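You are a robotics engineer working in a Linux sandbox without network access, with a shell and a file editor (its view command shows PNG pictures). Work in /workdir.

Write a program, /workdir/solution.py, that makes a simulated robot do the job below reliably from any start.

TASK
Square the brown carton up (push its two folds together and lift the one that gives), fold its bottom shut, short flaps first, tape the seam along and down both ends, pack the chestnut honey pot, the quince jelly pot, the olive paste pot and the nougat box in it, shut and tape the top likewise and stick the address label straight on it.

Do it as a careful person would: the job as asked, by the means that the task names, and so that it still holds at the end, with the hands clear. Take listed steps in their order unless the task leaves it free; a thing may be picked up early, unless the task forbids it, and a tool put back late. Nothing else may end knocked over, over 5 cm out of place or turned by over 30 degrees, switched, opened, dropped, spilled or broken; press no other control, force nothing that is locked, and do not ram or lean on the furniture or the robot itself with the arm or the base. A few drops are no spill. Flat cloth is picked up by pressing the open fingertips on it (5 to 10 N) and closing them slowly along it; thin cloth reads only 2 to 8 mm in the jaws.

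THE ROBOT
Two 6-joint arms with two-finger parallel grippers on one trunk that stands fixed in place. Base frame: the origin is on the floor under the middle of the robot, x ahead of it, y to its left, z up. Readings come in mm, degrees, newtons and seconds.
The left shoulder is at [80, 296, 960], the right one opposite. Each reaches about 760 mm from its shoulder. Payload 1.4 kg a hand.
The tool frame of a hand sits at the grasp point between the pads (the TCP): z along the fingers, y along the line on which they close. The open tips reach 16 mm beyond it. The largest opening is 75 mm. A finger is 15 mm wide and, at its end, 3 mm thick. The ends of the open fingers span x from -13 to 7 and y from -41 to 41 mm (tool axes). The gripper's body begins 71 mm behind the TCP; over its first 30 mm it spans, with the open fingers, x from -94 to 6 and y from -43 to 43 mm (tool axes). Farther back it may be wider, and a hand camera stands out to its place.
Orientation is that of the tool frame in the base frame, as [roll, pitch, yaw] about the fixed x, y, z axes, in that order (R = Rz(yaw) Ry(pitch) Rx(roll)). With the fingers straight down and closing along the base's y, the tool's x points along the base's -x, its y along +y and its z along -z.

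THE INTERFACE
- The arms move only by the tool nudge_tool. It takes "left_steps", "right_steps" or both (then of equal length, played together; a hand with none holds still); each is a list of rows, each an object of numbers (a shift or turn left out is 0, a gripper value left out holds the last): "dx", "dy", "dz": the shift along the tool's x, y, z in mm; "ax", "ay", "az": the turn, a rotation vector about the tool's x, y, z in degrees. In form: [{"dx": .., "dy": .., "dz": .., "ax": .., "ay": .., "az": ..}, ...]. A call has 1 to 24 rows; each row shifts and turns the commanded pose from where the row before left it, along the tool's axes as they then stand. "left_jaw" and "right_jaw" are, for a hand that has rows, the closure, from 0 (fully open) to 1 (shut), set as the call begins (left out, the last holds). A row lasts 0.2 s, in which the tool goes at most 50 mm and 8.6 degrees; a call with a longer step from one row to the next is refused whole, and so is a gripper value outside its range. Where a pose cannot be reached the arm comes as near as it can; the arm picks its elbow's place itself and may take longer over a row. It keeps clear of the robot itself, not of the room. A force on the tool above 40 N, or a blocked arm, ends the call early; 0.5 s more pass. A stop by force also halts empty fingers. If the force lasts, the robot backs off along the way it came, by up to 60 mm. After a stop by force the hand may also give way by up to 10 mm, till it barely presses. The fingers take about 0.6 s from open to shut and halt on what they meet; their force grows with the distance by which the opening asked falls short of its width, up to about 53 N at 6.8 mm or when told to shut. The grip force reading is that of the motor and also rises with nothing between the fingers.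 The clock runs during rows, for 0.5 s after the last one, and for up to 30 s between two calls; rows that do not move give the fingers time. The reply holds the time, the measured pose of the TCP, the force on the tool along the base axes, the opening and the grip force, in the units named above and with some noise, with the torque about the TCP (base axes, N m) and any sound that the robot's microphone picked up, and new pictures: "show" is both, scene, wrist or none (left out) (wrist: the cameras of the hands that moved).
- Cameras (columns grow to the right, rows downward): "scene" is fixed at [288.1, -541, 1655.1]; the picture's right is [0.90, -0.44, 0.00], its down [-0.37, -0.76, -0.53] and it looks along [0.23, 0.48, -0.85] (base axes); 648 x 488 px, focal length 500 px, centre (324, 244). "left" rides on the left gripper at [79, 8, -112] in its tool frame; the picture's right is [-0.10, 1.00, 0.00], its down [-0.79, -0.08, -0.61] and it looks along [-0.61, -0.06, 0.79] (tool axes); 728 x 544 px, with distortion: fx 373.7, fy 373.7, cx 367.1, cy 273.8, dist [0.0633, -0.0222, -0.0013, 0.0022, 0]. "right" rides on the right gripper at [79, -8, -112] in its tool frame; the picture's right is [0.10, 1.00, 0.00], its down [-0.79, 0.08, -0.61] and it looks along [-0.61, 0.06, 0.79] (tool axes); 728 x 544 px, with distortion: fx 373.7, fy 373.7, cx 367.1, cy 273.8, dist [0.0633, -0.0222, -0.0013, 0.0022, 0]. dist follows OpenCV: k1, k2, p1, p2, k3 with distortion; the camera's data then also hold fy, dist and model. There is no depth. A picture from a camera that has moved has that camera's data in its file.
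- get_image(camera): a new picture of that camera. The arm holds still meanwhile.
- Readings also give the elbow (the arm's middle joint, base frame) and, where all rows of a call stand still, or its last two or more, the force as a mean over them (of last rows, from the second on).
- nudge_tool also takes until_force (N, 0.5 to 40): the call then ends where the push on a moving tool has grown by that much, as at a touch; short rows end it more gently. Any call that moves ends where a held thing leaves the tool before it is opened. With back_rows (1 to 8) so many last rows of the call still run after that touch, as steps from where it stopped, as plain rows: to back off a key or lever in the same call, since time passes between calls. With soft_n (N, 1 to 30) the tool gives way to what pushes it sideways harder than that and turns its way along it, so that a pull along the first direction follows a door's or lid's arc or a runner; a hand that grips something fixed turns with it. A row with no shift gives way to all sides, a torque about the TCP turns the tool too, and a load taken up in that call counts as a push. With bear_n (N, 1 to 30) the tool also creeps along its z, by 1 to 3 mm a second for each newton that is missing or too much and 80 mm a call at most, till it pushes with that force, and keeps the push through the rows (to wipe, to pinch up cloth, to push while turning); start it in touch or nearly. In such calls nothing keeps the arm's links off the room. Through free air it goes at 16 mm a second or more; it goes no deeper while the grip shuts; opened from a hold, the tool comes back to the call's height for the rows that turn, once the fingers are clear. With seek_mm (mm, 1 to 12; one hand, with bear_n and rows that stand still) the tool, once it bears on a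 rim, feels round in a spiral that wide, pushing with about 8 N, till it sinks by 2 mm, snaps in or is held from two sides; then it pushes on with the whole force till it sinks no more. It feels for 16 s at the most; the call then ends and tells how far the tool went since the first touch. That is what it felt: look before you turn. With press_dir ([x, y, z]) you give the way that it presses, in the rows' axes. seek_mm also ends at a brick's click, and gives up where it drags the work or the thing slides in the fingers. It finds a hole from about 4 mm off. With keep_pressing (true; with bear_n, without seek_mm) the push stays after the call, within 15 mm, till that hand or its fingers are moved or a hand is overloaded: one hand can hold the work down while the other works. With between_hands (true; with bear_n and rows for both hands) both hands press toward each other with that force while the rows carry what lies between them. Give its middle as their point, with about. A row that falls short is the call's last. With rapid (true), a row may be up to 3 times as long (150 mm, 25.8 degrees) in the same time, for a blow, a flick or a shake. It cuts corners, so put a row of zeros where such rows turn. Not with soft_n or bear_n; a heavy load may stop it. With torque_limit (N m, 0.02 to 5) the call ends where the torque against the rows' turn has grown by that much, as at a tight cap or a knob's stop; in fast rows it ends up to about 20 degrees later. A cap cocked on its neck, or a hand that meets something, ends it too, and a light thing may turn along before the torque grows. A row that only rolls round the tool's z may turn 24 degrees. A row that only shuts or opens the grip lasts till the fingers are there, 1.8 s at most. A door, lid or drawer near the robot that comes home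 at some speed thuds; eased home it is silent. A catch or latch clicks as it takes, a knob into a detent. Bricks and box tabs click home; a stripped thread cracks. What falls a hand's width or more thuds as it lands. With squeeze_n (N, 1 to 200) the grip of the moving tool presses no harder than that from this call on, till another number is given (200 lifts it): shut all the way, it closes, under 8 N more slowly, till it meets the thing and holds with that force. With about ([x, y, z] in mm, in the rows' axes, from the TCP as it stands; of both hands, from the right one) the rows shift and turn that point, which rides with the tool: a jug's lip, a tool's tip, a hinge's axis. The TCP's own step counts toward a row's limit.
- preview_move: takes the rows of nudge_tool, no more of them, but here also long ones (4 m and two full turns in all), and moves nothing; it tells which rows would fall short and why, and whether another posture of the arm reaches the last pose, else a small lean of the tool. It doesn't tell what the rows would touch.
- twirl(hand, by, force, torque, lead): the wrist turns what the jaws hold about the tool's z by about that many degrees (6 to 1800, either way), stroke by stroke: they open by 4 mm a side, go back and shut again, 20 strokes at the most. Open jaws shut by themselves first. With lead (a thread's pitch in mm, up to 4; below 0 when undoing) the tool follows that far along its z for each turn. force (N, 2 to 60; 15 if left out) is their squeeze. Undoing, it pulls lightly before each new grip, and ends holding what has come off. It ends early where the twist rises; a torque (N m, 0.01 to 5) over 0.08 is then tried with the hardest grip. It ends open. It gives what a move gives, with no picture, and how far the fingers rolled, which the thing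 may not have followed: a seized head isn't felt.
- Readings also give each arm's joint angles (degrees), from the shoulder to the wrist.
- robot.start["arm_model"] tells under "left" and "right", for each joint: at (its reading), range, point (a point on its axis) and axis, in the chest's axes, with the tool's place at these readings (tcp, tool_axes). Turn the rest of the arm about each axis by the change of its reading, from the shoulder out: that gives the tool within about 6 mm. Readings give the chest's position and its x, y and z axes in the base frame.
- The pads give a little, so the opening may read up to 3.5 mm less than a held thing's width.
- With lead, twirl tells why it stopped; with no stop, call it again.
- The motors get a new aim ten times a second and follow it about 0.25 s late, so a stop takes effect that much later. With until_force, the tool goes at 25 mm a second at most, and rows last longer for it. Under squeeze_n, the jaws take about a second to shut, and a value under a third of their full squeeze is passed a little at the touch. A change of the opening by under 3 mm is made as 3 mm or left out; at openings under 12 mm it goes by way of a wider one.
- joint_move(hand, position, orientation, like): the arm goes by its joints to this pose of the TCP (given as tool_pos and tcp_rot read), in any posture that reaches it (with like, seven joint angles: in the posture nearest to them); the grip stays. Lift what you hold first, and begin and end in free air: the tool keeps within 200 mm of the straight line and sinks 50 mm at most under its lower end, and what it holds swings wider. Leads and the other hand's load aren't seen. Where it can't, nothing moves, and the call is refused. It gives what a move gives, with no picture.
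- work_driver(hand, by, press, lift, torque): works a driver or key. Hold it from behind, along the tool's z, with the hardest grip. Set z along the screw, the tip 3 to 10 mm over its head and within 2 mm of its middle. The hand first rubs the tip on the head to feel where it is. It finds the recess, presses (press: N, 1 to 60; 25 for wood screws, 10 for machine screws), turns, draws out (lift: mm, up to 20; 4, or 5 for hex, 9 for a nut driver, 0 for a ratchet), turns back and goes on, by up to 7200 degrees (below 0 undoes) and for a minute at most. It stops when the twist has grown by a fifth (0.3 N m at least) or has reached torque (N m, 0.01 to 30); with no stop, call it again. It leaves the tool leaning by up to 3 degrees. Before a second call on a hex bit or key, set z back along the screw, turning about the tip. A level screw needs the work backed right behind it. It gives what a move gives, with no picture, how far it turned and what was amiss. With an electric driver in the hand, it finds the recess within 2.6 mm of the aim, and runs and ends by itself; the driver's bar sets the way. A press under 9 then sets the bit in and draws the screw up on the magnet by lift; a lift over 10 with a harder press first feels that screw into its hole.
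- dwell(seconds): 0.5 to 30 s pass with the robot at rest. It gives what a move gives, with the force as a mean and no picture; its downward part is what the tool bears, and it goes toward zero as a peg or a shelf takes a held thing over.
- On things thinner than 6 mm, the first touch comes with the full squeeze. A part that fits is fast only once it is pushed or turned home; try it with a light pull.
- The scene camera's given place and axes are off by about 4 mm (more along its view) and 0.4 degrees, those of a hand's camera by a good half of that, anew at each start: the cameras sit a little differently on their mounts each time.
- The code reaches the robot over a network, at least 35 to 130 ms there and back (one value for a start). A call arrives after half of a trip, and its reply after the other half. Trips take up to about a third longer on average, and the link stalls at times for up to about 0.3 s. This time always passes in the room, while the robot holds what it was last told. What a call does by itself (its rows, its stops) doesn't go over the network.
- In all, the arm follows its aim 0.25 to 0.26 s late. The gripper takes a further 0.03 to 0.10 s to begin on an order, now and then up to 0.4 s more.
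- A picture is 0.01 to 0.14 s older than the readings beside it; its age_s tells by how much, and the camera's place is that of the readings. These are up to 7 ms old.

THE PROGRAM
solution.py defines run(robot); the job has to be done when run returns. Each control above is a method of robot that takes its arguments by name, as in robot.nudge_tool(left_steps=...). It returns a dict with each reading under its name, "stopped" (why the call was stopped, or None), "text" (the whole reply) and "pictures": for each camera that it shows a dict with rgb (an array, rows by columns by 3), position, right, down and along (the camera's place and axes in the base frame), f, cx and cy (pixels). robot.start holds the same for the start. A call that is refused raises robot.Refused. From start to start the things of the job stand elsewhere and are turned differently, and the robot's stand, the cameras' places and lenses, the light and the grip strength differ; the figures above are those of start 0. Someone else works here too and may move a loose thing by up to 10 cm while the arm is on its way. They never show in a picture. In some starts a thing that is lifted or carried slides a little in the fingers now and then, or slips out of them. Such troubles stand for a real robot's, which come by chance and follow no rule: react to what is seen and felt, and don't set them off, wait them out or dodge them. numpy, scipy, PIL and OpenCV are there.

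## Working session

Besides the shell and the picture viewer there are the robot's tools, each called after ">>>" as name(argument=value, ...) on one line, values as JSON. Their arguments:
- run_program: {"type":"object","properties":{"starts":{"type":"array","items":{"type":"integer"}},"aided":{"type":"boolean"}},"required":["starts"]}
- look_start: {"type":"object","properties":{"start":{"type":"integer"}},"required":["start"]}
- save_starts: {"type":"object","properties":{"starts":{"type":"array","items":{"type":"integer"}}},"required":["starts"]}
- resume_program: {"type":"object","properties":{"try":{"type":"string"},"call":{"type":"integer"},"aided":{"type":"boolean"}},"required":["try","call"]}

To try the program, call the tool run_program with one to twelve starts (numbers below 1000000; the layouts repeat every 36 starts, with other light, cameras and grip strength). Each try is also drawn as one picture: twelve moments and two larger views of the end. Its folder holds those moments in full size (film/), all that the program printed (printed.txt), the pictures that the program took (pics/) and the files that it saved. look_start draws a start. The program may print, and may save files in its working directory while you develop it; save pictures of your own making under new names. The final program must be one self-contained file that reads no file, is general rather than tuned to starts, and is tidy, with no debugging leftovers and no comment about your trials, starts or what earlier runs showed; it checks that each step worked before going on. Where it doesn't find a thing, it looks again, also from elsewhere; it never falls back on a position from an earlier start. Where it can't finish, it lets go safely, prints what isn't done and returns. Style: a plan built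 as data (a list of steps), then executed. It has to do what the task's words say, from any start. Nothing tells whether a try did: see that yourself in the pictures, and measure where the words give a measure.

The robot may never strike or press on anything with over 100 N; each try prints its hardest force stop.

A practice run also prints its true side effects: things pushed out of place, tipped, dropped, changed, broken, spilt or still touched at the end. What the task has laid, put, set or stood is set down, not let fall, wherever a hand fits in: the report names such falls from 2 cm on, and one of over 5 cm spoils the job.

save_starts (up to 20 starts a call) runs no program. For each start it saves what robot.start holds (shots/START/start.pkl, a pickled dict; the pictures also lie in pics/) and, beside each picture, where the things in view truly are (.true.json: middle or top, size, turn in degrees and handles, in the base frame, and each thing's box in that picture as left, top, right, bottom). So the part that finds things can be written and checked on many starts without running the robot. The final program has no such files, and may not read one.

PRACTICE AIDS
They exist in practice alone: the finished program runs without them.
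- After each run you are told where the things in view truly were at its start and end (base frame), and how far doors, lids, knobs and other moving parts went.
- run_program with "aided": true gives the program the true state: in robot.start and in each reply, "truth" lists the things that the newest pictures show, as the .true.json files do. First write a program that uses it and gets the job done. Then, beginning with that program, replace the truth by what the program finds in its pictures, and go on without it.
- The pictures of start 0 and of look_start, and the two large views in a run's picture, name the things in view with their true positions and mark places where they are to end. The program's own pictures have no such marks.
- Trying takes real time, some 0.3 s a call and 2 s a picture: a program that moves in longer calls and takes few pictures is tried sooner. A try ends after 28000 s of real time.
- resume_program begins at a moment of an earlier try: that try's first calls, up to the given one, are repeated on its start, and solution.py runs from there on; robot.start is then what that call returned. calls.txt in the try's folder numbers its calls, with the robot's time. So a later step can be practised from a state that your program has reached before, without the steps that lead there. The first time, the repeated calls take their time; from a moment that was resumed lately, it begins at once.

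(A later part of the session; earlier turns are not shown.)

View /workdir/v/m.png

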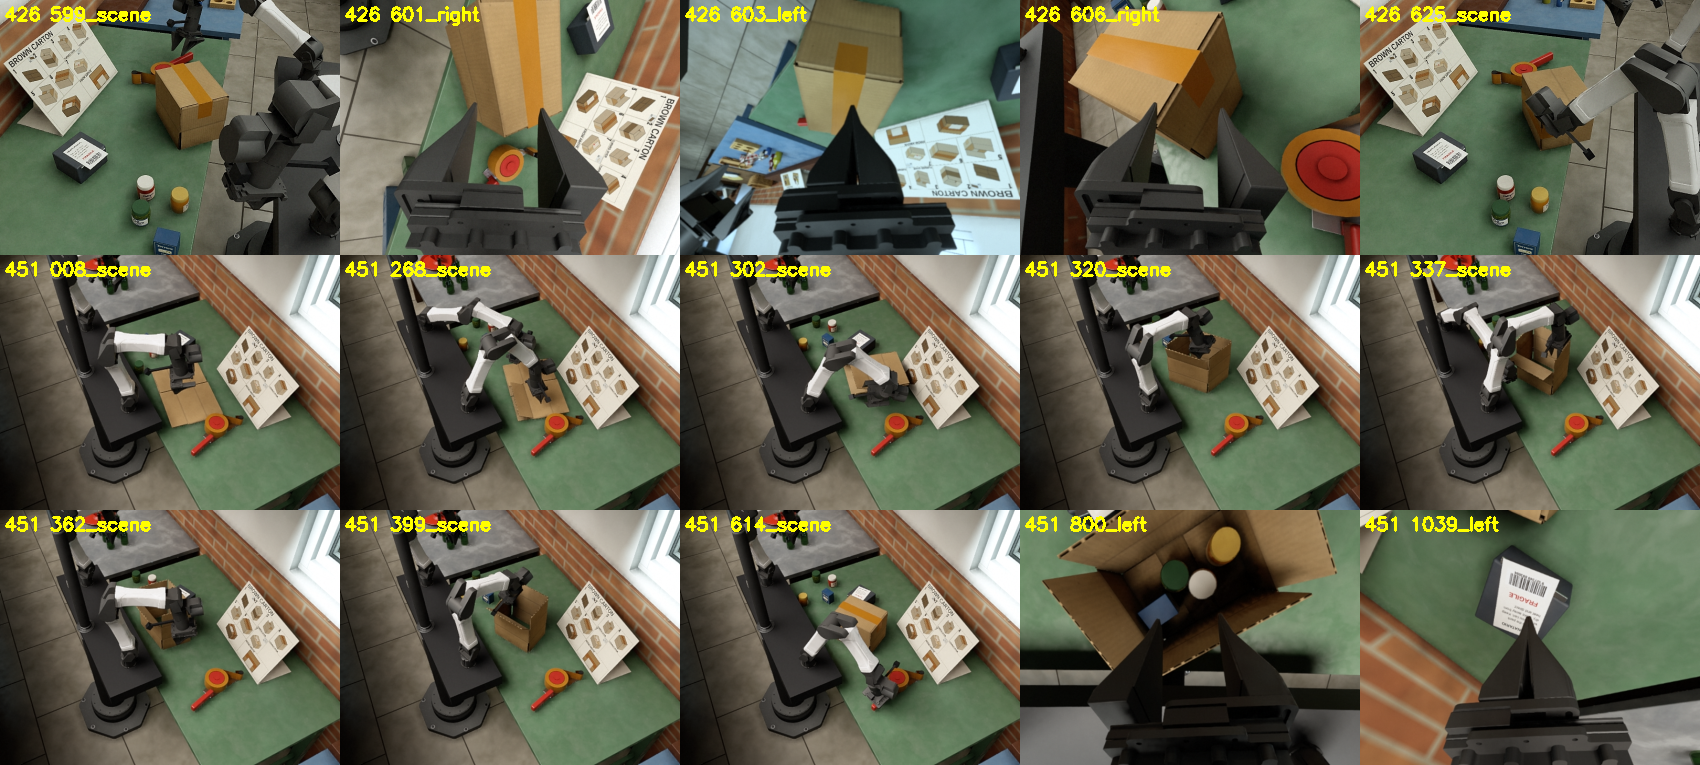

